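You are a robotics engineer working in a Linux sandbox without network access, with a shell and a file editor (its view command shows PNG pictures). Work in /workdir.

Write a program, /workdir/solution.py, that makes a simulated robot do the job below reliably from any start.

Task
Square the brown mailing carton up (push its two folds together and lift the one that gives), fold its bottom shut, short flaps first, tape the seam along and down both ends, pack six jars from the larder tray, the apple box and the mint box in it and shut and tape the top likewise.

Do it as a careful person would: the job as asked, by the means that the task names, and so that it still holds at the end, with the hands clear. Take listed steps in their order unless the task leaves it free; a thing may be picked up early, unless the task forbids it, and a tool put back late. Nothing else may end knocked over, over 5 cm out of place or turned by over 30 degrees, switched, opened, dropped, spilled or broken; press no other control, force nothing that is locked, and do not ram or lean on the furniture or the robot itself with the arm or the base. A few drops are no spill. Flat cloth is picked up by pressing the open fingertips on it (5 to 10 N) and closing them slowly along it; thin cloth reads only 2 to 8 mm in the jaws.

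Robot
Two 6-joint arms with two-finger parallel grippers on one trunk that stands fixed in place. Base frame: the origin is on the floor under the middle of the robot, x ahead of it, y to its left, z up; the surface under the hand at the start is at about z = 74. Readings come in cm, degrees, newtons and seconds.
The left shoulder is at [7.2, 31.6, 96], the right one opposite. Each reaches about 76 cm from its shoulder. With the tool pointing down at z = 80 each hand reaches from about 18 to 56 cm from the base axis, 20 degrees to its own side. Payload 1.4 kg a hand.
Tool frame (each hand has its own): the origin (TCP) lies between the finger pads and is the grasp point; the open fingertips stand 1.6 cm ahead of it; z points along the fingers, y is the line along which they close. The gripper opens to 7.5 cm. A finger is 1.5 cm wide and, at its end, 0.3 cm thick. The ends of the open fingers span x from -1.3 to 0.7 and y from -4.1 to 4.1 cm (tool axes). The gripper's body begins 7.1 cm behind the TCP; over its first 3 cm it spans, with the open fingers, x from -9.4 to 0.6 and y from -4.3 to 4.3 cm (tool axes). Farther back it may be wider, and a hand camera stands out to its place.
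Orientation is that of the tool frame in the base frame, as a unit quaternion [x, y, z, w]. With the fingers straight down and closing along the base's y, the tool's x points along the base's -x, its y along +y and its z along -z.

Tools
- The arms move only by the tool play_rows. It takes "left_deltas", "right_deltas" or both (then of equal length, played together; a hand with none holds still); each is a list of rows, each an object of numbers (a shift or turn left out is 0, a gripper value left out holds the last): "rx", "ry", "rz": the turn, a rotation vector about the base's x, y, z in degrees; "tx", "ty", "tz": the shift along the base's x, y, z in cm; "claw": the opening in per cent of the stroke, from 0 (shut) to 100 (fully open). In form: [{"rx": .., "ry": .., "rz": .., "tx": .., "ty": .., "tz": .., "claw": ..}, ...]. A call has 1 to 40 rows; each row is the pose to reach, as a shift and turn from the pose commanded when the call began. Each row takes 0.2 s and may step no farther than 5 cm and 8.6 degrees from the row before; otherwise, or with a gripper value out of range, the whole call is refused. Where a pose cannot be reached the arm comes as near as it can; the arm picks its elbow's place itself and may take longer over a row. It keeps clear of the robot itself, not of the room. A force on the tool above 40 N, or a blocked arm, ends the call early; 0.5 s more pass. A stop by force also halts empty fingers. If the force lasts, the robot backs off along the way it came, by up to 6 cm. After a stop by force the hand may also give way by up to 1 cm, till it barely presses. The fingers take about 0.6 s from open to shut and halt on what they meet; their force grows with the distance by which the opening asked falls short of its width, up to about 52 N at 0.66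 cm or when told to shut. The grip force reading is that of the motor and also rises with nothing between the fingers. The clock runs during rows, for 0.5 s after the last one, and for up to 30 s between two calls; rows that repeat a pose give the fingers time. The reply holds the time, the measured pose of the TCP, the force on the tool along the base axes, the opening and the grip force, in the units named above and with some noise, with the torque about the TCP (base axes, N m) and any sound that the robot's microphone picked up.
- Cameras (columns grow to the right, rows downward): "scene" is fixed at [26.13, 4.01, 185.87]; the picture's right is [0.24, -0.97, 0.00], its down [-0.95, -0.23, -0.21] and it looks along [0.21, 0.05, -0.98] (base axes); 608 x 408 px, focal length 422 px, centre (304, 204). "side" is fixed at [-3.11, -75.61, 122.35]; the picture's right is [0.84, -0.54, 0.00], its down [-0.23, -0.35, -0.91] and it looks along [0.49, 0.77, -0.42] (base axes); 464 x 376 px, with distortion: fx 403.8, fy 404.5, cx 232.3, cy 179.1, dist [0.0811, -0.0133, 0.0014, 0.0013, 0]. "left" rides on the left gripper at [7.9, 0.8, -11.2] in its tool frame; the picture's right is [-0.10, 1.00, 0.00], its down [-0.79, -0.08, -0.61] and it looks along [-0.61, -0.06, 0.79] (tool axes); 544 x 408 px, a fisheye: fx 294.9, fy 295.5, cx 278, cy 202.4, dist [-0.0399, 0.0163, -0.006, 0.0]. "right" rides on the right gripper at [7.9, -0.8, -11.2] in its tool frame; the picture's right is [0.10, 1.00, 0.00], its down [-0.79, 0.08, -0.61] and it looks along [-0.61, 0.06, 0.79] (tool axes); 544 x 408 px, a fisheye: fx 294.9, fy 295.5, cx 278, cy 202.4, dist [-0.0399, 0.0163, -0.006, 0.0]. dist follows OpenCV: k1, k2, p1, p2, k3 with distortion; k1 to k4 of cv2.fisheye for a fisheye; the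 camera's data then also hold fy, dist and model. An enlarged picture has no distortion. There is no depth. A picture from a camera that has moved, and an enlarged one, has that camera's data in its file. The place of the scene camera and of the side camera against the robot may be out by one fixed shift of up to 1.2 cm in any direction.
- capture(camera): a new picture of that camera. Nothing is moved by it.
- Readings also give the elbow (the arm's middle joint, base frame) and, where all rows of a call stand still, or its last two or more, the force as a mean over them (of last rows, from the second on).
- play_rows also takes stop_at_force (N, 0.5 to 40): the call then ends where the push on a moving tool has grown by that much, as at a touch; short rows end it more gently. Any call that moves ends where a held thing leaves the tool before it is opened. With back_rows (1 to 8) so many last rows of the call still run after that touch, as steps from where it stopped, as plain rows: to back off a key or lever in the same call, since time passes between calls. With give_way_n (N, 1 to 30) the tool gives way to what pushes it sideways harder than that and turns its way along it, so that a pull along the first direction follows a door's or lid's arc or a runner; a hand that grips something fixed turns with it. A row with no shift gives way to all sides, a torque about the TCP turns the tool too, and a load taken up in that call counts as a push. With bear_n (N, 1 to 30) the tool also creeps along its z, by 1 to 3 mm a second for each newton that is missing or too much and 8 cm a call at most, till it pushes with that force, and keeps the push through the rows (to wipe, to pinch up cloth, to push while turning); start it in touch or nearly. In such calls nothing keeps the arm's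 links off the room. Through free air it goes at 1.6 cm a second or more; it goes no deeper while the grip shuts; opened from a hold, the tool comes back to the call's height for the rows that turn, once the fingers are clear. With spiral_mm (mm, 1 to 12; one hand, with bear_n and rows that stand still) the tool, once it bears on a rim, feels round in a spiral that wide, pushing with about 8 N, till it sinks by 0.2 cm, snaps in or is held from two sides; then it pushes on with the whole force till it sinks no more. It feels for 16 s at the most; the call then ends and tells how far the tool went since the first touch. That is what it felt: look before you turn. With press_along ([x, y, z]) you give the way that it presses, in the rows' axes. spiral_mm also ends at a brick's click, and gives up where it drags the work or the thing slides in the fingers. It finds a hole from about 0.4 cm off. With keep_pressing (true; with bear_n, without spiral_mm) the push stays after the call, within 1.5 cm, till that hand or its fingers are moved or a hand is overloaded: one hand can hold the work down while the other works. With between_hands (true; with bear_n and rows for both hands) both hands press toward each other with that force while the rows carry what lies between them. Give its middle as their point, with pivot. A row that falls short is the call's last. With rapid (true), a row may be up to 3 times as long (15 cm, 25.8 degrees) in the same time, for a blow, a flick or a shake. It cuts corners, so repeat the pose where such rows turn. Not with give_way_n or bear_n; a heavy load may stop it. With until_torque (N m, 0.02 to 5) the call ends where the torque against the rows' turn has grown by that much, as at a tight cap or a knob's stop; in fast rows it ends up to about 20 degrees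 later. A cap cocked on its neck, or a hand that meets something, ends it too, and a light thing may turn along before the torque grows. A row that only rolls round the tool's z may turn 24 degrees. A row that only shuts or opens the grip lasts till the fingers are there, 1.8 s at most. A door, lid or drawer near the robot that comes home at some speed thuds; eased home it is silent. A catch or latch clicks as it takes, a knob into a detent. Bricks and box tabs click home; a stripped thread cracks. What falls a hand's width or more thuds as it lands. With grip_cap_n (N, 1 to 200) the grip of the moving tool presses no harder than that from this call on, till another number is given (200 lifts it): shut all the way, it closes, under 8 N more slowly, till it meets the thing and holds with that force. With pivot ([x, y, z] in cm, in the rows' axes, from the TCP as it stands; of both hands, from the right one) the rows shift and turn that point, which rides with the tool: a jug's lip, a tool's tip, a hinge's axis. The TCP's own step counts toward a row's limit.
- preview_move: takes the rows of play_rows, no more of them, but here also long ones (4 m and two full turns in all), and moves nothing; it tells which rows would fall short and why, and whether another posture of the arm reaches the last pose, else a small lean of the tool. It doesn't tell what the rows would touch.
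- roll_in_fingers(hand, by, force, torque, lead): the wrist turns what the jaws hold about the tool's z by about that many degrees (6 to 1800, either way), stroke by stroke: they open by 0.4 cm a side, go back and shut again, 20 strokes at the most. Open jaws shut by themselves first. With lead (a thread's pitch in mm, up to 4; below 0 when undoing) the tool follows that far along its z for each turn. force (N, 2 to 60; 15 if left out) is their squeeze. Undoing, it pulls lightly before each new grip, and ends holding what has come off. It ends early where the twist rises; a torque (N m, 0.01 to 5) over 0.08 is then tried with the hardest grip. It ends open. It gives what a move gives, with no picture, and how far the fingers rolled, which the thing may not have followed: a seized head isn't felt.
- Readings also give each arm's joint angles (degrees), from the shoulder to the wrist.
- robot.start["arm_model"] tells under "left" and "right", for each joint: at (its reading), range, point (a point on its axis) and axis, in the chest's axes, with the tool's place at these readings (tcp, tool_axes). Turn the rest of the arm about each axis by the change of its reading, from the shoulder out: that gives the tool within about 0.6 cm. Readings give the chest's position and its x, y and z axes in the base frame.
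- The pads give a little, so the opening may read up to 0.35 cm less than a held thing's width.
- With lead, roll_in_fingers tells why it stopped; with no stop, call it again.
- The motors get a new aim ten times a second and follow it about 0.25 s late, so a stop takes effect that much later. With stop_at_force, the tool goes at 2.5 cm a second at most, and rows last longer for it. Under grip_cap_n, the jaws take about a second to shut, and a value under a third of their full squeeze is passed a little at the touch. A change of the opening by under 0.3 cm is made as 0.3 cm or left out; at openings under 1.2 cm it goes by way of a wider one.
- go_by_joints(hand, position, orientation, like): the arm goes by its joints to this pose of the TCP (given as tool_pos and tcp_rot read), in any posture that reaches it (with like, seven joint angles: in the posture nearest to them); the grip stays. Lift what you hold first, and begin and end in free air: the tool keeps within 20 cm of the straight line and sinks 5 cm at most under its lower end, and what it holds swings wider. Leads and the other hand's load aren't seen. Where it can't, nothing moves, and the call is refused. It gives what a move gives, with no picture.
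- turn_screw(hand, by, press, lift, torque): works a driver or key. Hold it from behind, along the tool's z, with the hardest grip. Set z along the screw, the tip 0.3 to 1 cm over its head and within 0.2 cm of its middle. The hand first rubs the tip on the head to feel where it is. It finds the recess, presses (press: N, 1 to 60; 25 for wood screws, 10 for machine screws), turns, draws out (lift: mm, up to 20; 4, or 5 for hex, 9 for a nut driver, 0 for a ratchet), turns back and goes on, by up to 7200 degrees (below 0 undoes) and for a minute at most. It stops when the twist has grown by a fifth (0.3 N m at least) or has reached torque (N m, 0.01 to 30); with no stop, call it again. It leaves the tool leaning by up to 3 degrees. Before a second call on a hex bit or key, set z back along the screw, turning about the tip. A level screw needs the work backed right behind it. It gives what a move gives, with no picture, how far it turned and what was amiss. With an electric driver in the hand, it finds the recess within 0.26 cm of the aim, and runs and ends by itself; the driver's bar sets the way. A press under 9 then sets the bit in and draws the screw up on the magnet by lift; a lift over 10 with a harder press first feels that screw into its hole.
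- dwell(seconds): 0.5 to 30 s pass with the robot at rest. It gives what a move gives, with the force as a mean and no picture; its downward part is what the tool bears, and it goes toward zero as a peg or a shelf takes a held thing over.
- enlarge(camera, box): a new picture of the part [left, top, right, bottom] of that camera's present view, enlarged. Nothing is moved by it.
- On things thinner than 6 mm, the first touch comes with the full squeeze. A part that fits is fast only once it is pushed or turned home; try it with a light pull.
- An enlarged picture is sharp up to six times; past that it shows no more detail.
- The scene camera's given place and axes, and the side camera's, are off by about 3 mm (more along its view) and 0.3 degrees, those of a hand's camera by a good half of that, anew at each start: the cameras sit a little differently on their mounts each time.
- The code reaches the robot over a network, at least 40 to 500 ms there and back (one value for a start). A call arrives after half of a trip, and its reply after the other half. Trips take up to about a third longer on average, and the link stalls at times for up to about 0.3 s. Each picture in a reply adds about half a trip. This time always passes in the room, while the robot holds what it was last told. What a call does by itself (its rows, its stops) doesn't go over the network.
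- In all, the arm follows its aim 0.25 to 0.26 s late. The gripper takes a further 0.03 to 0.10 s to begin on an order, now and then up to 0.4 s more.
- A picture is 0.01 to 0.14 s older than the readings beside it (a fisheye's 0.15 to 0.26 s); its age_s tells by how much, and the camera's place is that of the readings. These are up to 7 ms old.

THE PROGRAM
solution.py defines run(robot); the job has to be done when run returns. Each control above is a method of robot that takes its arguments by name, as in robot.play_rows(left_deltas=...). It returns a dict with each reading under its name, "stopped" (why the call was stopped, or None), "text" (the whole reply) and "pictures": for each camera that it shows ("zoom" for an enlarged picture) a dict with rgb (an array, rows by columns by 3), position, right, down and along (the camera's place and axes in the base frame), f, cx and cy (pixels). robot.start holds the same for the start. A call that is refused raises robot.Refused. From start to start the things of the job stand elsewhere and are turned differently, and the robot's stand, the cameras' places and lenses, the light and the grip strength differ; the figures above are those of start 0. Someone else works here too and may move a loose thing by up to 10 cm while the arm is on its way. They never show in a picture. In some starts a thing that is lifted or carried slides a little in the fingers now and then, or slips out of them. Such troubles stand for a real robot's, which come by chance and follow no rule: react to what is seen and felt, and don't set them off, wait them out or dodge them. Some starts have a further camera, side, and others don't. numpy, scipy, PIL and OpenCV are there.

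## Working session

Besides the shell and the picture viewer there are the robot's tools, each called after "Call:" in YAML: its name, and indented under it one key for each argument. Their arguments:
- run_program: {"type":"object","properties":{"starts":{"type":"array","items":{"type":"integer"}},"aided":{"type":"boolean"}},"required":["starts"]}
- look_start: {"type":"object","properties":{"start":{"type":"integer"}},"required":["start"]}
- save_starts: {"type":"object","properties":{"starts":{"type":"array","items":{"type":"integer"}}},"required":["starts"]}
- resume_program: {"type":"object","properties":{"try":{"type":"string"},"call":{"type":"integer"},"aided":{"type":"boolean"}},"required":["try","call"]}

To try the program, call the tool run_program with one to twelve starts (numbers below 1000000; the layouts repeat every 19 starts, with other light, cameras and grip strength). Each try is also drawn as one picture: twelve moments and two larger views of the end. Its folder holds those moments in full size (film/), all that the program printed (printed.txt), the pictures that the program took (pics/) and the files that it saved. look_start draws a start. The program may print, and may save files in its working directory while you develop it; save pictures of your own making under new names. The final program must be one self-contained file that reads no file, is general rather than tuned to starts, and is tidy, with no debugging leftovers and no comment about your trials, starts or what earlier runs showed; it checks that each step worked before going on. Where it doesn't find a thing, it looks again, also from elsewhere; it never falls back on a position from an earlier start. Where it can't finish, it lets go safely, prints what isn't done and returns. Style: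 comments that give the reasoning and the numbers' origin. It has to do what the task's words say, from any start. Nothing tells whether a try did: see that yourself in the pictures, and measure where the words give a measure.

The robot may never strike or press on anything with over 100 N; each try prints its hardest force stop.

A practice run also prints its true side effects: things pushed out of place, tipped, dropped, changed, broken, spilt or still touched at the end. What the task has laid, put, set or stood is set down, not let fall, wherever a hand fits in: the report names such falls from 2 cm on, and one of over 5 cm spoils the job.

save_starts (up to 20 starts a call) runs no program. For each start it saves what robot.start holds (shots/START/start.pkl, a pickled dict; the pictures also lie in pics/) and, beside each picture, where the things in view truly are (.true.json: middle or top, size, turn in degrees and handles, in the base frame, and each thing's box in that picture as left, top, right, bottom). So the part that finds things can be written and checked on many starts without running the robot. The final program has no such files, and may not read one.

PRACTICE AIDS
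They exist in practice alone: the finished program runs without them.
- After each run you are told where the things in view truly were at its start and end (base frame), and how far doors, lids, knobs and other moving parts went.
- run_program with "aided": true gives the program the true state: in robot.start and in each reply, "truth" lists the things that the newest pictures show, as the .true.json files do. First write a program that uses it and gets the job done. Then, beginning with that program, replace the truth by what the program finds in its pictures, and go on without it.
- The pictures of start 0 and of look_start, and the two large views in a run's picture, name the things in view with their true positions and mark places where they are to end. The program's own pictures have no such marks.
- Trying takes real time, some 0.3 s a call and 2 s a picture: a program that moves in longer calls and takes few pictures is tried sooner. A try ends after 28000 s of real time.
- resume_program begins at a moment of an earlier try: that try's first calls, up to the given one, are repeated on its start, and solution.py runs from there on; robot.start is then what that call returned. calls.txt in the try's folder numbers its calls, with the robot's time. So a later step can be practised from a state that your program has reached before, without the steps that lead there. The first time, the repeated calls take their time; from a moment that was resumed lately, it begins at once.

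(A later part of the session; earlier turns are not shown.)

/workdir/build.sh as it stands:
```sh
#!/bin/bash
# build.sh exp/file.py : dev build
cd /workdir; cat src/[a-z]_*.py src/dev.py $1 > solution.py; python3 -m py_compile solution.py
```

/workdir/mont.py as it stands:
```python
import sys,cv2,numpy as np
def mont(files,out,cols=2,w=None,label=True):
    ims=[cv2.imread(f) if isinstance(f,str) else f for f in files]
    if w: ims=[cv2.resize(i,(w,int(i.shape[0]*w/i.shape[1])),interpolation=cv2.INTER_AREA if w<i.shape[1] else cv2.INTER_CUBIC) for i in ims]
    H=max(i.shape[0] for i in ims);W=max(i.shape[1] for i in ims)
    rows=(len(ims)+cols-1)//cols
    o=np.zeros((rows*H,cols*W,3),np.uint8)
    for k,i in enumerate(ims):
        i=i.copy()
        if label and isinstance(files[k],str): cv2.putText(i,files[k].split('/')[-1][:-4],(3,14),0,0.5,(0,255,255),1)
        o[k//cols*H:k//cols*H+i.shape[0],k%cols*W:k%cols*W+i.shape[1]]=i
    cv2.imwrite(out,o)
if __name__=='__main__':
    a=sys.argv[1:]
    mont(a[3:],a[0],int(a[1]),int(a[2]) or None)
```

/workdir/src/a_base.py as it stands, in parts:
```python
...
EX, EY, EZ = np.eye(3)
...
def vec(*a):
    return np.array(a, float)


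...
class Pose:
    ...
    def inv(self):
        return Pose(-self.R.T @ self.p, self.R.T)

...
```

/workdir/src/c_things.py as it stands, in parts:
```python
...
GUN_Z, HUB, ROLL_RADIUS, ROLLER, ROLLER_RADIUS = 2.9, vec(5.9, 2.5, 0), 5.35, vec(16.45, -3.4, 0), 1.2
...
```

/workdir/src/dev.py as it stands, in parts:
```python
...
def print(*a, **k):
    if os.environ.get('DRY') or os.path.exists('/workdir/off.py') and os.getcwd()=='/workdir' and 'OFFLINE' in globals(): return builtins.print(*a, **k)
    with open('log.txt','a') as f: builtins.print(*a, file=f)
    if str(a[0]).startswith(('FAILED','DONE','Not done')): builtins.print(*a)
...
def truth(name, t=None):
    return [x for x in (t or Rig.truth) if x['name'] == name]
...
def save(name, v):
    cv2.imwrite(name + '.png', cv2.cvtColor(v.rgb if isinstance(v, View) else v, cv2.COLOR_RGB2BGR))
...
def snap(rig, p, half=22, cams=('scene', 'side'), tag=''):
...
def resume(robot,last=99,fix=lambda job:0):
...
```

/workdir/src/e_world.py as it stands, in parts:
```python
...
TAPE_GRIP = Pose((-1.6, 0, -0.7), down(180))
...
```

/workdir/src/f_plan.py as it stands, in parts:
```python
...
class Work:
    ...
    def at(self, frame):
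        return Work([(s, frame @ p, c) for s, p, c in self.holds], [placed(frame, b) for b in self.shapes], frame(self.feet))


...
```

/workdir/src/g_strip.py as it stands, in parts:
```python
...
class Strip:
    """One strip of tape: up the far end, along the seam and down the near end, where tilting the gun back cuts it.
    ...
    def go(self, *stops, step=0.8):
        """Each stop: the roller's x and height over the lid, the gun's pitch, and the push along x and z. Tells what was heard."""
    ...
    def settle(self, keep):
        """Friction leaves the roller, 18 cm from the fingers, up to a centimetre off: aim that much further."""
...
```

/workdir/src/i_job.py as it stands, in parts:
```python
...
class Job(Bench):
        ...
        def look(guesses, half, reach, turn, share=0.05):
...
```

View /workdir/v.png

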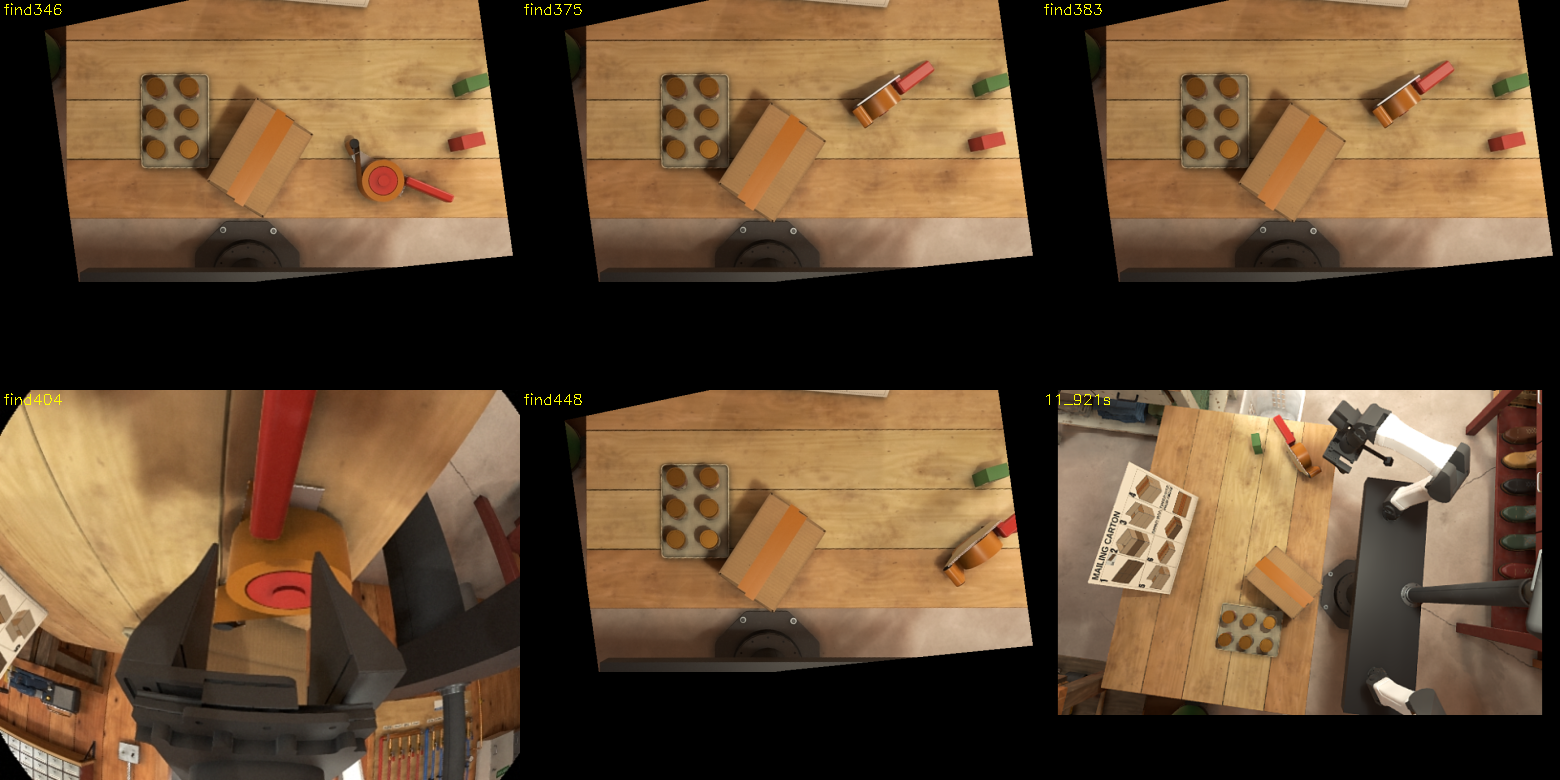

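```bash
cd /workdir; cat src/g_strip.py; sed -n 300,600p src/i_job.py
```

```text
# -------------------------------------------------------------------- taping

def gun_start(height):
    """Where the gun is brought to hang: beyond the far end, its roller a hand's width over the bench."""
    return -19, 7 - height, -15


class Strip:
    """One strip of tape: up the far end, along the seam and down the near end, where tilting the gun back cuts it.

    The tape takes from 3 N on, and is heard coming off the roll. A push would make the roller jump at the corners,
    so it is lifted round them.
    """
    END = HALF_LONG + CARD / 2 + ROLLER_RADIUS

    def __init__(self, rig, carton):
        self.rig, self.frame, self.height = rig, carton.pose, carton.height
        self.stop, self.fix, self.harder = (*gun_start(self.height), 0, 0), np.zeros(3), 1.0
        rig.right.contact, rig.right.held, rig.heard = TAPE_GRIP.inv()(ROLLER), placed(TAPE_GRIP.inv(), Gun.balls), ""

    def miss(self):
        """From the roller to where it should be."""
        arm = self.rig.right
        return vec(self.stop[0], 0, self.stop[1] + self.height + 0.25) - self.frame.inv()(arm.at(arm.contact))

    def go(self, *stops, step=0.8):
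        """Each stop: the roller's x and height over the lid, the gun's pitch, and the push along x and z. Tells what was heard."""
        rows, before = [], len(self.rig.heard)
        for goal in stops:
            change = np.abs(np.subtract(goal, self.stop))
            n = math.ceil(max(math.hypot(*change[:2]) / step, change[2] / 4, change[3:].max() / 2, 0.1))
            for x, z, pitch, along, up in np.linspace(self.stop, goal, n + 1)[1:]:
                gun = self.frame @ gun_at(self.height, x, z, pitch).shifted(self.fix)
                rows.append((gun @ TAPE_GRIP, 0, self.harder * self.frame.R @ vec(along, 0, up)))
            self.stop = goal
        self.rig.play(dict(right=rows + rows[-1:]))
        Bench.note(self, "roller", self.stop[:2], self.miss())
        return self.rig.heard[before:]

    def settle(self, keep):
        """Friction leaves the roller, 18 cm from the fingers, up to a centimetre off: aim that much further."""
        for _ in range(3):
            if np.abs(self.miss()).max() < 0.45:
                break
            self.fix += 0.8 * self.miss()
            self.go(self.stop)
        self.fix *= keep

    def lay(self, *stops):
        """Rolls on under pressure; where no tape comes off, goes over it again harder. Tells whether the strip goes on."""
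        back, before = self.stop, len(self.rig.heard)
        for _ in range(3):
            self.go(*stops)
            if "snap" in self.rig.heard or np.abs(self.miss()).max() > 2:
                break
            if "rip" in self.rig.heard[before:]:
                return True
            self.harder += 0.2
            self.go(back)
        return False

    def begin(self):
        end = self.END
        self.go((-end - 1, -5, -10, 0, 0), step=1.5)
        self.settle(EY)
        if not self.lay((-end, -5, -10, 6.5, 0), (-end, -3.4, -7.5, 6.5, 0.7)):
            return False
        self.go((-end, -0.9, -3, 6.5, 0.7))
        self.go((-12.7, -0.7, -3, 0.5, 0), (-12.7, 1, -1, 0.5, 0), (-11.8, 1.7, 0, 0, 0), (-10.2, 1.7, 0, 0, 0))
        self.settle(EX + EY)
        self.go((-10.2, 1.2, 0, 0, -8))
        self.fix[0] = 0
        return self.lay((-3, 1.2, 5, 0.5, -8))

    def end(self):
        end = self.END
        if not (self.lay((4, 1.2, 12, 0.5, -8)) and self.lay((8, 1.2, 25, 0.5, -8), (10.1, 1.2, 36, 0.3, -7.5))):
            return False
        # On the lid the roller reads 0.35 cm low; any more or less is an error of height that holds for the corner too.
        self.frame = self.frame.shifted(np.clip(0.35 - self.miss()[2], -0.7, 0.7) * EZ)
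        self.go(*[(*stop, 0, 0) for stop in ROUND_CORNER])
        self.settle(EY + EZ)
        self.harder = 1.0
        self.go((end, -1.3, 50, -6, 0))
        self.fix[2] = 0
        if not self.lay((end, -3.4, 52, -6, -0.5)):
            return False
        # The blade meets the tape at a pitch of 35 to 45 degrees.
        return any("snap" in self.go((end, -5.1, pitch, -5.5, 0)) for pitch in (53, 44, 36, 28))

    def let_up(self):
        """Takes the roller off the carton, wherever the strip has ended."""
        x, z, pitch = self.stop[:3]
        if z < 0:
            self.go((math.copysign(13.2, x), z, pitch, 0, 0), (math.copysign(16, x), z, min(pitch, 30), 0, 0))
        else:
            self.go((x, z + 0.5, pitch, 0, 0), (x, z + 6, min(pitch, 30), 0, 0))

    def leave(self):
        self.go((self.stop[0], 6, self.stop[2], 0, 0), (-6, 8, 0, 0, 0), step=2)
        rig, arm, height = self.rig, self.rig.left, self.carton.height
        self.in_work = [flap]
        wide, opening = fork(flap, height, 0, 4.5 - fork(flap, height, 0)[1])
        self.hover(claw_for(opening), left=wide.shifted(5.6 * EZ))
        rig.move(left=self.carton.pose @ wide.shifted(0.7 * EZ), step=1.2)
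        pose, opening = fork(flap, height, 0)
        outer = np.sign(FACING[flap] @ pose.R[:, 1])
        arm.contact = vec(0.5, 1.5 * outer, 0)
        rig.move(left=self.carton.pose @ pose, claw=claw_for(opening), push=-4 * EZ, rows=3, hold=1)
        arm.contact = vec(0.5, outer, 0.5)
        rig.play(dict(left=self.fork_rows(flap, np.linspace(0, 52, 12))))
        self.carton.angles[flap] = 52
        self.see_carton(flaps=[flap])
        if self.carton.angles[flap] < 25:
            raise Failed("a long flap does not fold")

    def fold_first(self):
        """A long flap jams on a short one that is not level, so the right hand bars both till the first lies over them."""
        rig, height = self.rig, self.carton.height
        rig.right.contact = vec(-5, 0, -1.55)
        rig.move(right=self.carton.pose @ bar(height, 5.5), claw=0)
        rig.move(right=self.carton.pose @ bar(height, -0.5), push=-5 * EZ, step=0.8)
        self.carton.angles[:2] = 95, 95
        self.start_long(FIRST)
        rises = (-0.5, -0.5, 0.5, 3, 5.5, 6, 6, 6, 6, 6, 6)
        rig.play(dict(left=self.fork_rows(FIRST, (52, 55, 57, 58, 62, 68, 75, 82, 90)),
                      right=[(self.carton.pose @ bar(height, r), 0, -5 * EZ * (r < 0)) for r in rises]))

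    def fold(self):
        """Shuts the four flaps, the short ones first, and leaves the left hand holding the long ones down."""
        rig, left, right, height = self.rig, self.rig.left, self.rig.right, self.carton.height
        if min(self.carton.angles[FIRST:]) > 36:
            return self.press_long()
        above_pin = Pose((-3, 0, height + 8), down(-90, 24))
        if self.carton.angles[FIRST] > 36:
            self.start_long(FIRST)
            rig.play(dict(left=self.fork_rows(FIRST, np.linspace(52, 90, 9))))
            rig.travel("right", self.carton.pose @ above_pin, 0)
        else:
            self.fold_short(FAR)
            self.fold_short(NEAR)
            self.hover(0, right=bar(height, 5.5))
            self.fold_first()
            rig.move(right=self.carton.pose @ above_pin)
        self.carton.angles[:3] = 90, 90, 90
        self.see_carton()

        # Pinning that flap with 14 N also holds the carton against the push on the second.
        right.contact = TIP_EDGE
        rig.move(right=self.carton.pose @ pin(height).shifted(1.5 * EZ), step=2)
        rig.move(right=self.carton.pose @ pin(height), push=-14 * EZ, step=0.5)
        self.check_level(right, "first")
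        rig.move(left=left.aim.shifted(self.carton.pose.R @ vec(1, 0, 2.5)), push=0, step=1)
        rig.move(left=left.aim.shifted(self.carton.pose.R @ vec(9, 0, 4)))
        self.start_long(SECOND)
        rig.play(dict(left=self.fork_rows(SECOND, np.linspace(52, 90, 9))))
        left.contact = TIP_EDGE
        rig.move(left=left.aim, push=-20 * EZ, rows=3)
        rig.move(right=self.carton.pose @ pin(height).shifted(4 * EZ), push=0, step=1.2)
        self.carton.angles[SECOND] = 90
        right.contact = TIP
        self.check_level(left, "second")

    def check_level(self, arm, which):
        """A hand that presses a flap shut has to end at the height of the lid."""
        self.note("level", which, arm.at(arm.contact)[2] - arm.aim(arm.contact)[2])
        if arm.at(arm.contact)[2] - arm.aim(arm.contact)[2] > 1.5:
            raise Failed("the %s long flap does not shut" % which)

    def press_long(self):
        """Both long flaps, which rest about half shut, are pressed level by the left hand's two fingertips."""
        rig, height = self.rig, self.carton.height
        pose, gap = fork(SECOND, height, 90, 1.5)
        rig.left.contact = TIP_EDGE
        self.hover(claw_for(gap), left=pose.shifted(7.5 * EZ))
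        rig.move(left=self.carton.pose @ pose, push=-7 * EZ, step=0.8)
        rig.move(left=rig.left.aim, push=-20 * EZ, rows=3)
        self.carton.angles = [90] * 4
        self.check_level(rig.left, "second")

    # ---- taping

    def fetch_gun(self, gun):
        """Brings the gun to the carton's far end, hanging as it should."""
        for _ in range(3):
            if self.take("right", gun, [TAPE_GRIP]) is None:
                raise Failed("the tape gun is out of reach")
            self.hover(0, right=gun_at(self.carton.height, *gun_start(self.carton.height)) @ TAPE_GRIP)
            if gun_sits_right(self.rig.look("right"), self.rig.right.at @ TAPE_GRIP.inv()):
                return
            self.put("right", self.parking)
        raise Failed("the tape gun keeps sliding in the fingers")

    def lay_strip(self):
        """One strip, with the left hand on the shut flaps and the gun in the right."""
        rig = self.rig
        strip = Strip(rig, self.carton)
        whole = strip.begin()
        if whole:
            # The tape now holds the flaps; the left hand makes way and holds the carton by its corner.
            corner, _ = self.corner_hold(self.carton.pose, self.carton.height)
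            rig.move(left=rig.left.aim.shifted(2.5 * EZ), push=0, step=1)
            rig.move(left=corner.shifted(2 * EZ), claw=0)
            rig.move(left=corner, step=0.7)
            rig.move(left=corner, push=-15 * EZ, rows=3)
            whole = strip.end()
        self.note("strip", whole, strip.harder)
        self.carton.taped = whole
        strip.let_up()
        rig.move(left=rig.left.aim.shifted(2.5 * EZ), push=0, step=1)
        rig.move(left=rig.left.aim.shifted(4 * EZ - 3 * rig.left.aim.R[:, 2]), step=1.5)
        rig.travel("left", READY["left"])
        strip.leave()
        rig.right.contact = rig.left.contact = TIP

    def tape(self):
        gun = self.things["tape gun"]
        if not self.carton.taped:
            if not self.rig.left.push.any():
                if self.handiest("right", gun, [TAPE_GRIP])[1] < 0.8:
                    self.bring(gun, self.parking)
                self.fold()
            self.fetch_gun(gun)
            self.lay_strip()
            self.put("right", self.parking)
        self.bring(gun, self.parking)
        self.see_carton([self.carton.released()])
        if not self.carton.taped:
            raise Failed("the tape does not hold the flaps from end to end")

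    # ---- turning over

    def lay_down(self):
        """A fingertip on each end wall, to one side of the carton's weight: lifted, it swings onto its side by itself."""
        rig = self.rig
        # Where it was taped, the right hand cannot get round its far end.
        self.slide(self.carton.changed(self.spot @ BEFORE_PINCH), {s: lid_drag(s) for s in SIDES}, 2.2)
        for side in SIDES:
            rig.arms[side].contact = PINCH_TIPS[side]
        self.hover(0, **{s: beside_pinch(s, Pose(PINCH)) for s in SIDES})
        self.maybe = [self.carton, laid_down(self.spot), Carton(self.spot @ Pose((0, -10, 0)), ON_BOTTOM)]

        def hands(*axes, apart=0.0):
            return {s: [pinch(s, axis, apart) for axis in axes] for s in SIDES}

        def squeeze(axis):
            return {s: -7 * hand_sign(s) * axis.R[:, 0] for s in SIDES}

        first = self.carton.pose @ Pose(PINCH)
        rig.move(**hands(first, apart=1.5))
        rig.move(**hands(first), step=0.6)
        rig.move(**hands(first), push=squeeze(first), rows=4, hold=1)
        rig.move(**hands(first.shifted((PINCH_CLEAR - PINCH[2]) * EZ)), step=1)
        # If it hangs short of level, the flaps' edge lands first: the hands go forward as they sink, so that it need not slide.
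        high, *sinking, last = (self.spot @ Pose((0, y, z)) for y, z in ((3, PINCH_CLEAR), (3, 15.5), (-1, 12.8), (0, PINCH_LYING - 0.2)))
        rig.move(**hands(high), push=squeeze(high), step=1.2, turn=3, hold=3)
        rig.move(**hands(*sinking, last), step=0.8)
        rig.move(**hands(last, apart=0.3), push=0, rows=3)
        rig.move(**hands(last, apart=2))
        rig.move(**{s: beside_pinch(s, last) for s in SIDES})
        self.things["carton"] = laid_down(self.spot)
        for side in SIDES:
            rig.arms[side].contact = TIP
            rig.travel(side, READY[side])
        self.see_carton(self.maybe[::2])

    def turn_over(self):
        if self.carton.height == ON_FLAPS:
            self.lay_down()
        if self.carton.height == ON_FLAPS:
            raise Failed("the carton does not turn over")
        self.stand(self.upright)

    # ---- packing

    def pack(self, side, names, slot):
        """Packs one of the named things: one that has been begun with, else the nearest that is handy."""
        rig, arm = self.rig, self.rig.arms[side]
        choice = sorted((self.things[n] for n in names if n not in self.packed), key=lambda t: (t.home is None, t.centre[0]))
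        thing, tall = choice[0], choice[0].tall
        grips = [top_grip(yaw, slot.lean) for yaw in (sorted(range(-180, 180, 15), key=abs) if isinstance(thing, Jar) else (0, 180))]
        if thing.home is None:
            thing = next((t for t in choice if self.handiest(side, t, grips)[1] > 0.8), thing)
        self.make_way(side)
        grip = self.fetch(side, thing, grips)
        hold = slot_pose(slot, tall) @ top_grip(0, slot.lean)
        self.see_carton()
        # The way in: half way to the middle and 1.5 cm over the flaps' edges, tilted if the arm needs it; then over its place.
        over = self.carton.pose @ hold.shifted(vec(-slot.x / 2, -slot.y / 2, ON_BOTTOM + HINGE_TO_EDGE + 1.5 - FLOOR))
        entry = eased(side, over, over(0, 0, tall))
        rig.travel(side, entry)
        # Should it land on a rim, it is tried a little to the middle, to the empty end, and to either side.
        for shift in ((0, 0), -0.6 * unit((slot.x, slot.y)), (-0.7, 0), (-0.3, 0.7), (-0.3, -0.7), (0.6, 0)):
            frame = self.carton.pose
            way_down = frame @ hold.shifted(vec(slot.dx + shift[0], slot.dy + shift[1], 0))
            above = way_down.shifted(7.8 * EZ)
            above = eased(side, above, above(0, 0, tall), 3)
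            rig.move(**{side: above}, step=2, turn=5, hold=1)
            if arm.adrift:
                arm.catch_up()
            if self.lower(side, way_down):
                break
            self.note("blocked", frame.inv()(arm.at.p) - hold.p)
            rig.move(**{side: arm.aim.shifted(1.5 * EZ)})
            self.see_carton()
        else:
            raise Failed("the %s does not go into the carton" % thing.name)
        hold = frame @ hold
        rig.move(**{side: Pose((*hold.p[:2], arm.aim.p[2]), hold.R)}, step=0.7)
        self.let_go(side, hold @ grip.inv(), 0.5)
        rig.move(**{side: [above, entry]}, step=2.5)
        found = self.search(thing, rig.look(side), thing.centre, 5)
        self.note("packed", thing.name, found and frame.inv()(found.p) - frame.inv()(thing.pose.p))
        self.packed[thing.name] = frame.inv() @ thing.pose

    def close_top(self):
        for name in self.packed:
            del self.things[name]
        self.packed = {}
        self.fold()

    def return_gun(self):
        gun = self.things["tape gun"]
        self.bring(gun, gun.home)
        self.clear_view(READY)
        self.refind(gun)
        if change(gun.pose, gun.home) > 3.5:
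            raise Failed("the tape gun is not back in its place")

    # ---- the whole

    def steps(self):
        jars = ["jar %d" % k for k in range(1, 7)]
        return [("look the bench over", self.survey), ("find room to work in", self.plan),
                ("move the tape gun aside", lambda: self.bring(self.things["tape gun"], self.parking)),
                ("square the carton up", self.square), ("stand it bottom up", lambda: self.stand(self.standing)),
                ("fold the bottom shut", self.fold), ("tape the bottom", self.tape), ("turn the carton over", self.turn_over),
                *[("pack jar %d" % (k + 1), functools.partial(self.pack, "left", jars, SLOTS[k])) for k in range(6)],
                *[("pack the " + name, functools.partial(self.pack, "right", [name], slot)) for name, slot in zip(BOXES, SLOTS[6:])],
                ("fold the top shut", self.close_top), ("tape the top", self.tape), ("put the tape gun back", self.return_gun)]

    def recover(self):
        """Takes both hands clear and looks how things stand."""
        for side in reversed(SIDES):
            self.withdraw(side)
        if self.parking is None:
            return
        if not self.carton.taped:
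            self.things["carton"] = self.carton.released()
        unsquared = self.carton.lying and self.carton.height == ON_FLAPS
        self.see_carton(self.maybe, self.in_work, range(-88, 31, 4) if unsquared else ())
        gun = self.things["tape gun"]
        if gun.fallen:
            self.refind(gun)
            for box in self.loose(Box):     # it may have hit them as it fell
                box.fallen = True
        for thing in self.loose():
            # What cannot be found now may lie hidden by the gun; it is looked for again when it is needed.
            with contextlib.suppress(Failed):
                if thing.fallen:
                    self.refind(thing)
        self.right_gun(gun)

    def persist(self, step, tries=5):
        """Does a step. Each one starts from how things stand, so after a mishap it is simply begun again."""
        for attempt in range(tries):
            try:
                if attempt:
                    self.recover()
                step()
                self.maybe, self.in_work = [], []
                return
            except Failed as mishap:
                self.note("MISHAP", mishap)
                if attempt == tries - 1:
                    raise

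    def give_up(self):
        """Lets go of everything, and puts the gun back if that can still be done."""
        with contextlib.suppress(Failed):
            self.persist(self.recover, 1)
        gun = self.things.get("tape gun")
        if gun and gun.home:
            with contextlib.suppress(Failed):
                self.persist(self.return_gun, 2)
        for side in SIDES:
            with contextlib.suppress(Failed):
                self.withdraw(side)


def run(robot):
    job = Job(robot)
    steps = job.steps()
    for k, (name, step) in enumerate(steps):
        try:
            job.persist(step)
        except Failed as reason:
            job.give_up()
            print("Not done: %s (%s)." % (", ".join(name for name, _ in steps[k:]), reason))
            return
    print("Done: the carton is packed and taped.")
```

```bash
cd /workdir; grep -n "CHECKPOINT 1[5-7]" runs/065_start43/log.txt; awk '/CHECKPOINT 16/,0' runs/065_start43/log.txt | grep "roller\|heard\|strip\|hub\|MISHAP" | sed 's/array//g; s/  */ /g' | cut -c1-150 | head -24; echo; for r in 065_start58 065_start60 065_start65 065_start66 065_start68; do awk '/CHECKPOINT 16/,0' runs/$r/log.txt | grep "roller\|heard" | sed 's/array//g; s/  */ /g' | cut -c1-110 | head -5; echo; done; sed -n 86,125p <(sed -n 150,272p src/dev.py)
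```

```text
163:CHECKPOINT 15 call 395 time 775.5
177:CHECKPOINT 16 call 434 time 860.4
[443] 877s hub [0.11 0. 0. ] 0.44
[444] 880s roller (-13.55, -5) [-0.24 0.25 -0.09]
 [445] | heard: rip, snap, rip
[445] 882s roller (-12.55, -3.4) [-0.35 0.06 -0.07]
[445] 882s strip False 1.0
[446] 884s roller (-16.0, -3.4) [ 0.02 0.19 -0.23]
 [450] | heard: snap
[450] 893s roller (-6, 8) [-0.26 0.27 -0.52]
[457] 910s MISHAP the tape does not hold the flaps from end to end
[472] 941s hub [ 0.19 0. -0.07] 0.43
[473] 944s roller (-13.55, -5) [-0.21 -0.04 0.01]
 [474] | heard: rip, snap, rip
[474] 946s roller (-12.55, -3.4) [-0.41 0.11 -0.19]
[474] 946s strip False 1.0
[475] 948s roller (-16.0, -3.4) [ 0.16 0.2 -0.36]
 [479] | heard: snap
[479] 957s roller (-6, 8) [-0.43 0.19 -0.46]
[486] 974s MISHAP the tape does not hold the flaps from end to end
[501] 1004s hub [0.19 0. 0.12] 0.43
[502] 1007s roller (-13.55, -5) [-0.27 -0.06 -0.03]
 [503] | heard: rip, snap, rip
[503] 1009s roller (-12.55, -3.4) [-0.24 0.06 -0.24]
[503] 1009s strip False 1.0
[504] 1012s roller (-16.0, -3.4) [ 0.17 0.22 -0.3 ]

[481] 1166s roller (-13.55, -5) [ 0.07 0.04 -0.22]
 [482] | heard: rip
[482] 1168s roller (-12.55, -3.4) [-0.22 -0.13 -0.26]
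 [483] | heard: rip
[483] 1170s roller (-12.55, -0.9) [-0.33 -0.08 -0.29]

[507] 1032s roller (-13.55, -5) [ 0.25 0.29 -0.36]
 [508] | heard: rip
[508] 1034s roller (-12.55, -3.4) [-0.33 0.1 -0.32]
 [509] | heard: rip
[509] 1036s roller (-12.55, -0.9) [-0.29 0.11 -0.19]

[406] 924s roller (-13.55, -5) [ 0.05 0.21 -0.22]
 [407] | heard: rip
[407] 926s roller (-12.55, -3.4) [-0.14 0.14 -0.18]
 [408] | heard: rip
[408] 928s roller (-12.55, -0.9) [-0.19 0.28 -0.07]

[488] 1075s roller (-13.55, -5) [-0.1 0.04 -0.19]
 [489] | heard: rip
[489] 1078s roller (-12.55, -3.4) [-0.59 -0.07 -0.33]
 [490] | heard: rip
[490] 1079s roller (-12.55, -0.9) [-0.59 0.1 -0.32]

[429] 972s roller (-13.55, -5) [ 0.02 0.28 -0.35]
 [430] | heard: rip
[430] 975s roller (-12.55, -3.4) [-0.55 -0.01 -0.13]
 [431] | heard: rip
[431] 976s roller (-12.55, -0.9) [-0.66 0.02 -0.39]

def stages(robot,first=0,last=99,run=None,fix=lambda job:0):
    AIDED[0]='truth' in robot.start
    job=begin(robot,run,str(first-1)) if run else begin(robot)
    fix(job); steps=job.steps()
    for k in range(first,min(last+1,len(steps))):
        print('=====',k,steps[k][0],'call',NCALL[0],'t %.0f'%Rig.time); t0=time.process_time(); STAGE[0]=k
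        try: job.persist(steps[k][1])
        except Failed as e:
            print('FAILED',k,steps[k][0],e)
            if not DRY: snap(job.rig,vec(42,-4,82),half=30); job.give_up()
            return job
        if k==0 and not DRY:
            job.off=np.zeros(3)
            if AIDED[0]: job.off=job.flat.p-(tbox(robot.start['truth']+list(LAST.values()))@Pose((0,-7.55,0))).p
            print('corner',job.corner,'off',job.off,{n:(t.pose.p[:2].round(1).tolist(),round(heading(t.pose.R[:,0]))) for n,t in job.things.items() if isinstance(t,Thing)})
        if k==1: print(*['%s (%.1f %.1f %.0f)'%(n,*p.p[:2],heading(p.R[:,0])) for n in ('flat','lane','standing','spot','upright','parking') for p in [getattr(job,n,None)] if p],'cpu %.0f'%(time.process_time()-t0))
        if not DRY: checkpoint(job,str(k))
    print('DONE up to',k); return job
STAGE=[0]
def find_ck(robot):
    """the newest checkpoint that this resumed start comes from"""
    import glob, re
    t=robot.start['time']; out=[]
    for f in glob.glob('/workdir/runs/*/printed.txt')+glob.glob('/workdir/runs/*/log.txt'):
        for m in re.finditer(r'CHECKPOINT (\d+) call (\d+) time ([\d.]+)',open(f).read()):
            run=f.split('/')[-2]
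            if abs(float(m[3])-t)<3:
                A=pickle.load(open('/workdir/runs/%s/ck_%s.pkl'%(run,m[1]),'rb'))[1][2]['rig'][2]['arms']
                out.append((round(abs(float(m[3])-t)+sum(np.linalg.norm(A[s][2]['read'][2]['p']-robot.start[s+'_tool_pos']) for s in SIDES),2),-int(run[:3]),run,int(m[1])))
    print('RESUME',min(out)); return min(out)[2:]
def resume(robot,last=99,fix=lambda job:0):
    try:
        if robot.start['time']<1: return stages(robot,0,last)
        run,k=find_ck(robot); return stages(robot,k+1,last,run,fix)
    except Exception as e:
        if DRY: raise
        import traceback; print(traceback.format_exc()); print('FAILED crash',repr(e))
```

```bash
cd /workdir; cat > exp/x.py <<'E'
class Stop(Exception): pass
def _begin(self):
    end=self.END; rig=self.rig
    def tell(tag):
        arm=rig.right; g=self.frame.inv()@arm.at@TAPE_GRIP.inv(); t=truth('red tape gun')
        print(tag,'heard[%s]'%rig.heard,'roller',(g(ROLLER)-(0,0,self.height+.25)).round(2),'gx',g.R[:,0].round(2),'gz',g.R[:,2].round(2),'F',(self.frame.R.T@arm.force).round(0),
              t and (self.frame.inv()(vec(*t[0]['centre'])+JOB[0].off)-g(2.33,1.62,0)).round(2)); rig.heard=''
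    self.go((-end - 1, -5, -10, 0, 0), step=1.5); self.settle(EY); tell('pre')
    save('pre',rig.look('right'))
    for st in [(-end-0.5,-5,-10,0,0),(-end,-5,-10,0,0),(-end,-5,-10,2,0),(-end,-5,-10,4,0),(-end,-5,-10,6.5,0),(-end,-4.5,-9.2,6.5,.2),(-end,-4,-8.4,6.5,.5),(-end,-3.4,-7.5,6.5,.7),(-end,-2,-5,6.5,.7)]:
        self.go(st); tell(str(st))
        if st[3]==6.5 and st[1]==-5: save('press',rig.look('right')); snap(rig,self.frame(-13,0,8),14)
    self.go((-end-3,-2,-5,0,0)); tell('off'); snap(rig,self.frame(-13,0,8),14); save('off',rig.look('right'))
    raise Stop()
Strip.begin=_begin
JOB=[0]
def run(robot): resume(robot,17,lambda job: JOB.__setitem__(0,job))
E
./build.sh exp/x.py && echo ok
```

```text
ok
```

Call:
resume_program:
  try: "065_start43"
  call: 434
  aided: true

```text
start 43: the program ran to its end; ended at 892 s after 27 calls; force stops 0; side effects: pc carton back top is still touched; pc carton front top is still touched; pc gun is still touched; picture: runs/072_start43/film.png
truly, at the start (base frame, cm): brown mailing carton middle [49.6, 19.0, 74.2], turned -90.0 degrees; jar middle [62.4, 45.7, 77.7], turned -90.0 degrees; brown mailing carton inside top [45.4, 19.0, 81.8], turned -90.0 degrees; jar middle [54.5, 45.7, 77.7], turned -81.0 degrees; jar middle [46.6, 45.7, 77.7], turned -99.0 degrees; jar middle [54.5, 37.3, 77.7], turned -99.0 degrees; jar middle [46.6, 37.3, 77.7], turned -90.0 degrees; jar middle [62.4, 37.3, 77.7], turned -81.0 degrees; apple box middle [47.6, -33.5, 77.6], turned -109.0 degrees; mint box middle [61.1, -35.3, 77.6], turned -93.0 degrees; brown mailing carton back bottom flap middle [40.9, 4.0, 75.1], turned to 0.0 degrees (shut 90.0, open 0.0); brown mailing carton right bottom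 flap middle [41.3, 0.5, 74.4], turned to -0.0 degrees (shut 90.0, open 0.0); brown mailing carton back wall middle [49.6, 4.0, 75.1], turned to 178.0 degrees (shut 90.0, open 0.0); brown mailing carton front bottom flap middle [41.0, 19.0, 74.2], turned to 0.0 degrees (shut 90.0, open 0.0); brown mailing carton left bottom flap middle [41.4, 22.5, 74.8], turned to 0.0 degrees (shut 90.0, open 0.0); brown mailing carton left wall middle [49.6, 22.5, 74.8], turned to 2.0 degrees (shut 90.0, open 0.0)
truly, at the end (base frame, cm): brown mailing carton middle [45.1, 3.2, 79.0], turned -49.0 degrees; jar middle [33.2, -1.5, 78.0], turned -41.0 degrees; brown mailing carton inside top [39.2, -1.8, 74.8], turned -49.0 degrees; jar middle [33.9, 3.7, 78.0], turned -160.0 degrees; jar middle [39.8, 4.1, 78.0], turned -107.0 degrees; jar middle [38.7, -1.3, 77.6], turned -34.0 degrees; jar middle [43.7, -0.8, 77.9], turned 144.0 degrees; jar middle [36.9, -6.0, 77.8], turned -44.0 degrees; apple box middle [46.5, -6.0, 78.3], turned -46.0 degrees; mint box middle [41.2, -9.8, 78.3], turned -100.0 degrees; brown mailing carton left top flap middle [34.8, 3.7, 83.4], turned to 90.0 degrees (shut 90.0, open 0.0); red tape gun middle [54.2, -18.4, 95.9], turned 121.0 degrees; brown mailing carton left wall middle [32.1, 6.4, 79.0], turned to 87.4 degrees (shut 90.0, open 0.0); brown mailing carton front top flap middle [42.2, 0.7, 83.8], turned to 90.3 degrees (shut 90.0, open 0.0); brown mailing carton back top flap middle [36.7, -4.8, 83.8], turned to 90.3 degrees (shut 90.0, open 0.0); brown mailing carton left bottom flap middle [34.8, 3.6, 74.5], turned to 89.7 degrees (shut 90.0, open 0.0)
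truly, parts that move: brown mailing carton back bottom flap turns from 90 (shut) to 0 (open) degrees: 0 at the start, -12.4 to 90.4 on the way, 90 at the end; brown mailing carton right bottom flap turns from 90 (shut) to 0 (open) degrees: -0 at the start, -0 to 109.6 on the way, 89.7 at the end; brown mailing carton back wall turns from 90 (shut) to 0 (open) degrees: 178 at the start, 45 to 178 on the way, 92.6 at the end; brown mailing carton front bottom flap turns from 90 (shut) to 0 (open) degrees: 0 at the start, -1.4 to 90.3 on the way, 90 at the end; brown mailing carton left bottom flap turns from 90 (shut) to 0 (open) degrees: 0 at the start, 0 to 106.3 on the way, 89.7 at the end; brown mailing carton left wall turns from 90 (shut) to 0 (open) degrees: 2 at the start, 2 to 135 on the way, 87.4 at the end; brown mailing carton left top flap turns from 90 (shut) to 0 (open) degrees: 0 at the start, 0 to 100.5 on the way, 90 at the end; brown mailing carton front top flap turns from 90 (shut) to 0 (open) degrees: 0 at the start, -10.8 to 90.4 on the way, 90.3 at the end
FAILED crash Stop()
```

```bash
cd /workdir; grep "heard\[" runs/072_start43/log.txt | sed 's/  */ /g' | cut -c1-190; ls runs/072_start43/*.png | xargs -n1 basename | tr '\n' ' '; python3 mont.py v.png 3 520 runs/072_start43/{pre,press,off}.png runs/072_start43/s0*.png
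```

```text
pre heard[] roller [-13.26 -0.23 -4.91] gx [ 0.18 -0. -0.98] gz [-0.01 1. -0.01] F [-2. -1. -5.] [ 0.25 -0.46 -0.3 ]
(-13.05, -5, -10, 0, 0) heard[] roller [-12.79 -0.28 -4.88] gx [ 0.18 -0. -0.98] gz [-0.01 1. -0.01] F [-1. -1. -5.] [ 0.18 -0.41 -0.25]
(-12.55, -5, -10, 0, 0) heard[] roller [-12.59 -0.3 -4.82] gx [ 0.18 -0.01 -0.98] gz [ 0. 1. -0.01] F [-1. -1. -5.] [ 0.05 -0.42 -0.34]
(-12.55, -5, -10, 2, 0) heard[] roller [-12.5 -0.27 -4.88] gx [ 0.17 -0.01 -0.98] gz [-0. 1. -0.01] F [-4. -1. -5.] [ 0.09 -0.42 -0.4 ]
(-12.55, -5, -10, 4, 0) heard[ rip] roller [-12.5 -0.26 -4.79] gx [ 0.17 -0. -0.99] gz [-0.01 1. -0.01] F [-6. -1. -5.] [ 0.03 -0.4 -0.32]
(-12.55, -5, -10, 6.5, 0) heard[] roller [-12.43 -0.07 -4.9 ] gx [ 0.17 -0. -0.99] gz [-0.01 1. -0.01] F [-6. -1. -6.] [ 0.09 -0.4 -0.31]
(-12.55, -4.5, -9.2, 6.5, 0.2) heard[ snap, rip] roller [-12.34 -0.02 -4.55] gx [ 0.16 -0. -0.99] gz [-0.02 1. -0.01] F [-8. -1. -6.] [-0.05 -0.38 -0.37]
(-12.55, -4, -8.4, 6.5, 0.5) heard[] roller [-12.26 0.06 -4.06] gx [ 0.14 -0. -0.99] gz [-0.02 1. -0.01] F [-8. -0. -5.] [-0.04 -0.46 -0.26]
(-12.55, -3.4, -7.5, 6.5, 0.7) heard[ rip] roller [-12.24 0.04 -3.28] gx [ 0.13 -0.01 -0.99] gz [-0.02 1. -0.01] F [-9. -0. -5.] [-0.08 -0.44 -0.33]
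(-12.55, -2, -5, 6.5, 0.7) heard[] roller [-12.29 0.05 -1.74] gx [ 0.09 -0. -1. ] gz [-0.02 1. -0.01] F [-9. -1. -5.] [-0.03 -0.42 -0.34]
off heard[] roller [-15.83 -0.23 -1.52] gx [ 0.09 -0.01 -1. ] gz [ 0. 1. -0.01] F [ 0. 2. -4.] [ 0.26 -0.59 -0.26]
film.png find436.png held443.png off.png pre.png press.png s00__scene.png s01__side.png s02__scene.png s03__side.png see442.png 
```

View /workdir/v.png

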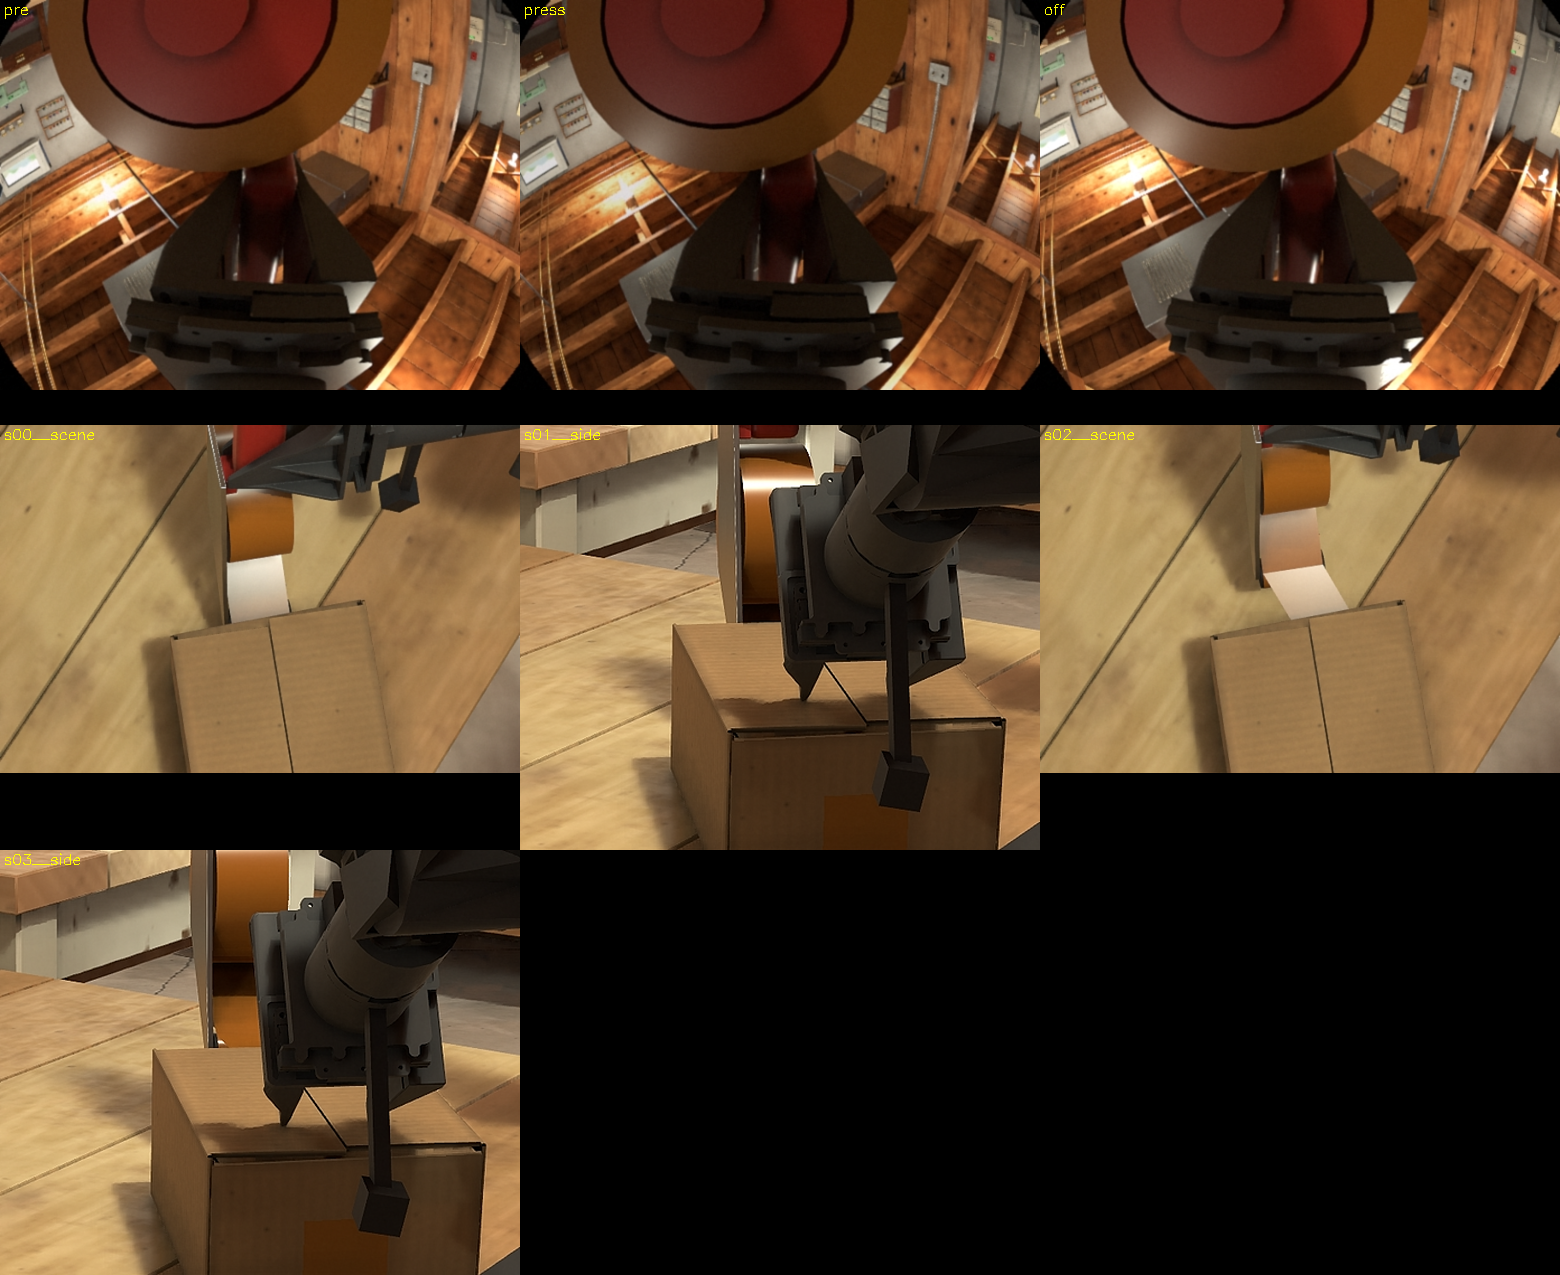

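```bash
cd /workdir; for f in runs/06[45]_*/log.txt runs/059_*/log.txt; do grep -A1 "heard:.*snap" $f | grep -v "^--" | paste - - | sed 's/array//g; s/  */ /g; s/\[[0-9]*\] //g; s/[0-9]*s roller//; s/| heard://' | cut -c1-70 | sed "s#^#${f:5:11} #"; done | grep -v "(-6, 8)" | awk '{print}' | sort -k2,4 | head -50
```

```text
059_start47   rip, snap, rip	 (12.55, -5.1) [ 0.03 -0.35 0.44]
059_start47   rip, snap, rip	 (12.55, -5.1) [ 0.41 -0.34 0.16]
059_start47   rip, snap, rip	 (12.55, -5.1) [ 0.43 -0.6 0.15]
065_start43   rip, snap, rip	 (-12.55, -3.4) [-0.24 0.06 -0.24]
065_start43   rip, snap, rip	 (-12.55, -3.4) [-0.35 0.06 -0.07]
065_start43   rip, snap, rip	 (-12.55, -3.4) [-0.38 -0.13 -0.07]
065_start43   rip, snap, rip	 (-12.55, -3.4) [-0.41 0.11 -0.19]
065_start58   rip, snap, rip	 (12.55, -5.1) [ 0.01 -0.31 0.26]
065_start65   rip, snap, rip	 (12.55, -5.1) [ 0.25 -0.29 0.22]
059_start41   rip, snap, rip, snap, rip	 (-12.55, -4.4) [ 0.03 -0.04 0.01]
059_start41   snap	 (12.55, -5.1) [ 0.32 0.02 -0.18]
059_start43   snap	 (12.55, -5.1) [ 0.53 -0.33 -0.22]
059_start44   snap	 (12.55, -5.1) [-0.03 -0.09 -0.15]
059_start44   snap	 (12.55, -5.1) [-0.06 -0.01 -0.08]
059_start46   snap	 (12.55, -5.1) [ 0.2 0.07 -0.04]
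059_start46   snap	 (12.55, -5.1) [ 0.2 0.09 -0.08]
059_start47   snap	 (12.55, -5.1) [ 0.17 -0.02 0.08]
059_start51   snap	 (12.55, -5.1) [ 0.24 0.07 -0.25]
059_start51   snap	 (12.55, -5.1) [ 0.26 -0.05 0. ]
059_start52   snap	 (12.55, -5.1) [ 0.31 -0.37 0. ]
059_start57   snap	 (12.55, -5.1) [ 0.23 -0.06 -0.05]
059_start57   snap	 (12.55, -5.1) [ 0.23 0.21 -0.13]
064_start41   snap	 (12.55, -5.1) [ 0.02 -0.19 0.07]
064_start41   snap	 (12.55, -5.1) [ 0.03 -0.08 -0.42]
064_start58   snap	 (12.55, -5.1) [ 0.42 -0.07 -0.2 ]
064_start65   snap	 (12.55, -5.1) [ 0.44 -0.09 0.04]
064_start66   snap	 (12.55, -5.1) [ 0.21 -0.2 0.05]
065_start42   snap	 (12.55, -5.1) [ 0.18 -0.38 -0.35]
065_start43   snap	 (12.55, -5.1) [ 0.35 0.06 -0.13]
065_start58   snap	 (12.55, -5.1) [ 0.77 -0.33 -0.17]
065_start60   snap	 (12.55, -5.1) [ 0.14 -0.35 -0.39]
065_start60   snap	 (12.55, -5.1) [-0.17 0.1 -0.21]
065_start65   snap	 (12.55, -5.1) [ 0.54 -0.41 0.03]
065_start66   snap	 (12.55, -5.1) [ 0.29 -0.06 -0.16]
065_start66   snap	 (12.55, -5.1) [-0.29 -0.03 -0.1 ]
065_start68   snap	 (12.55, -5.1) [ 0.22 -0.04 -0.15]
065_start68   snap	 (12.55, -5.1) [ 0.39 -0.11 0.07]
059_start41   snap, rip, snap, rip	 (12.55, -5.1) [ 0.74 -0.31 0.1 ]
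059_start52   snap, rip, snap, rip, snap	 (12.55, -5.1) [ 0.24 -0.33 -0.01]
```

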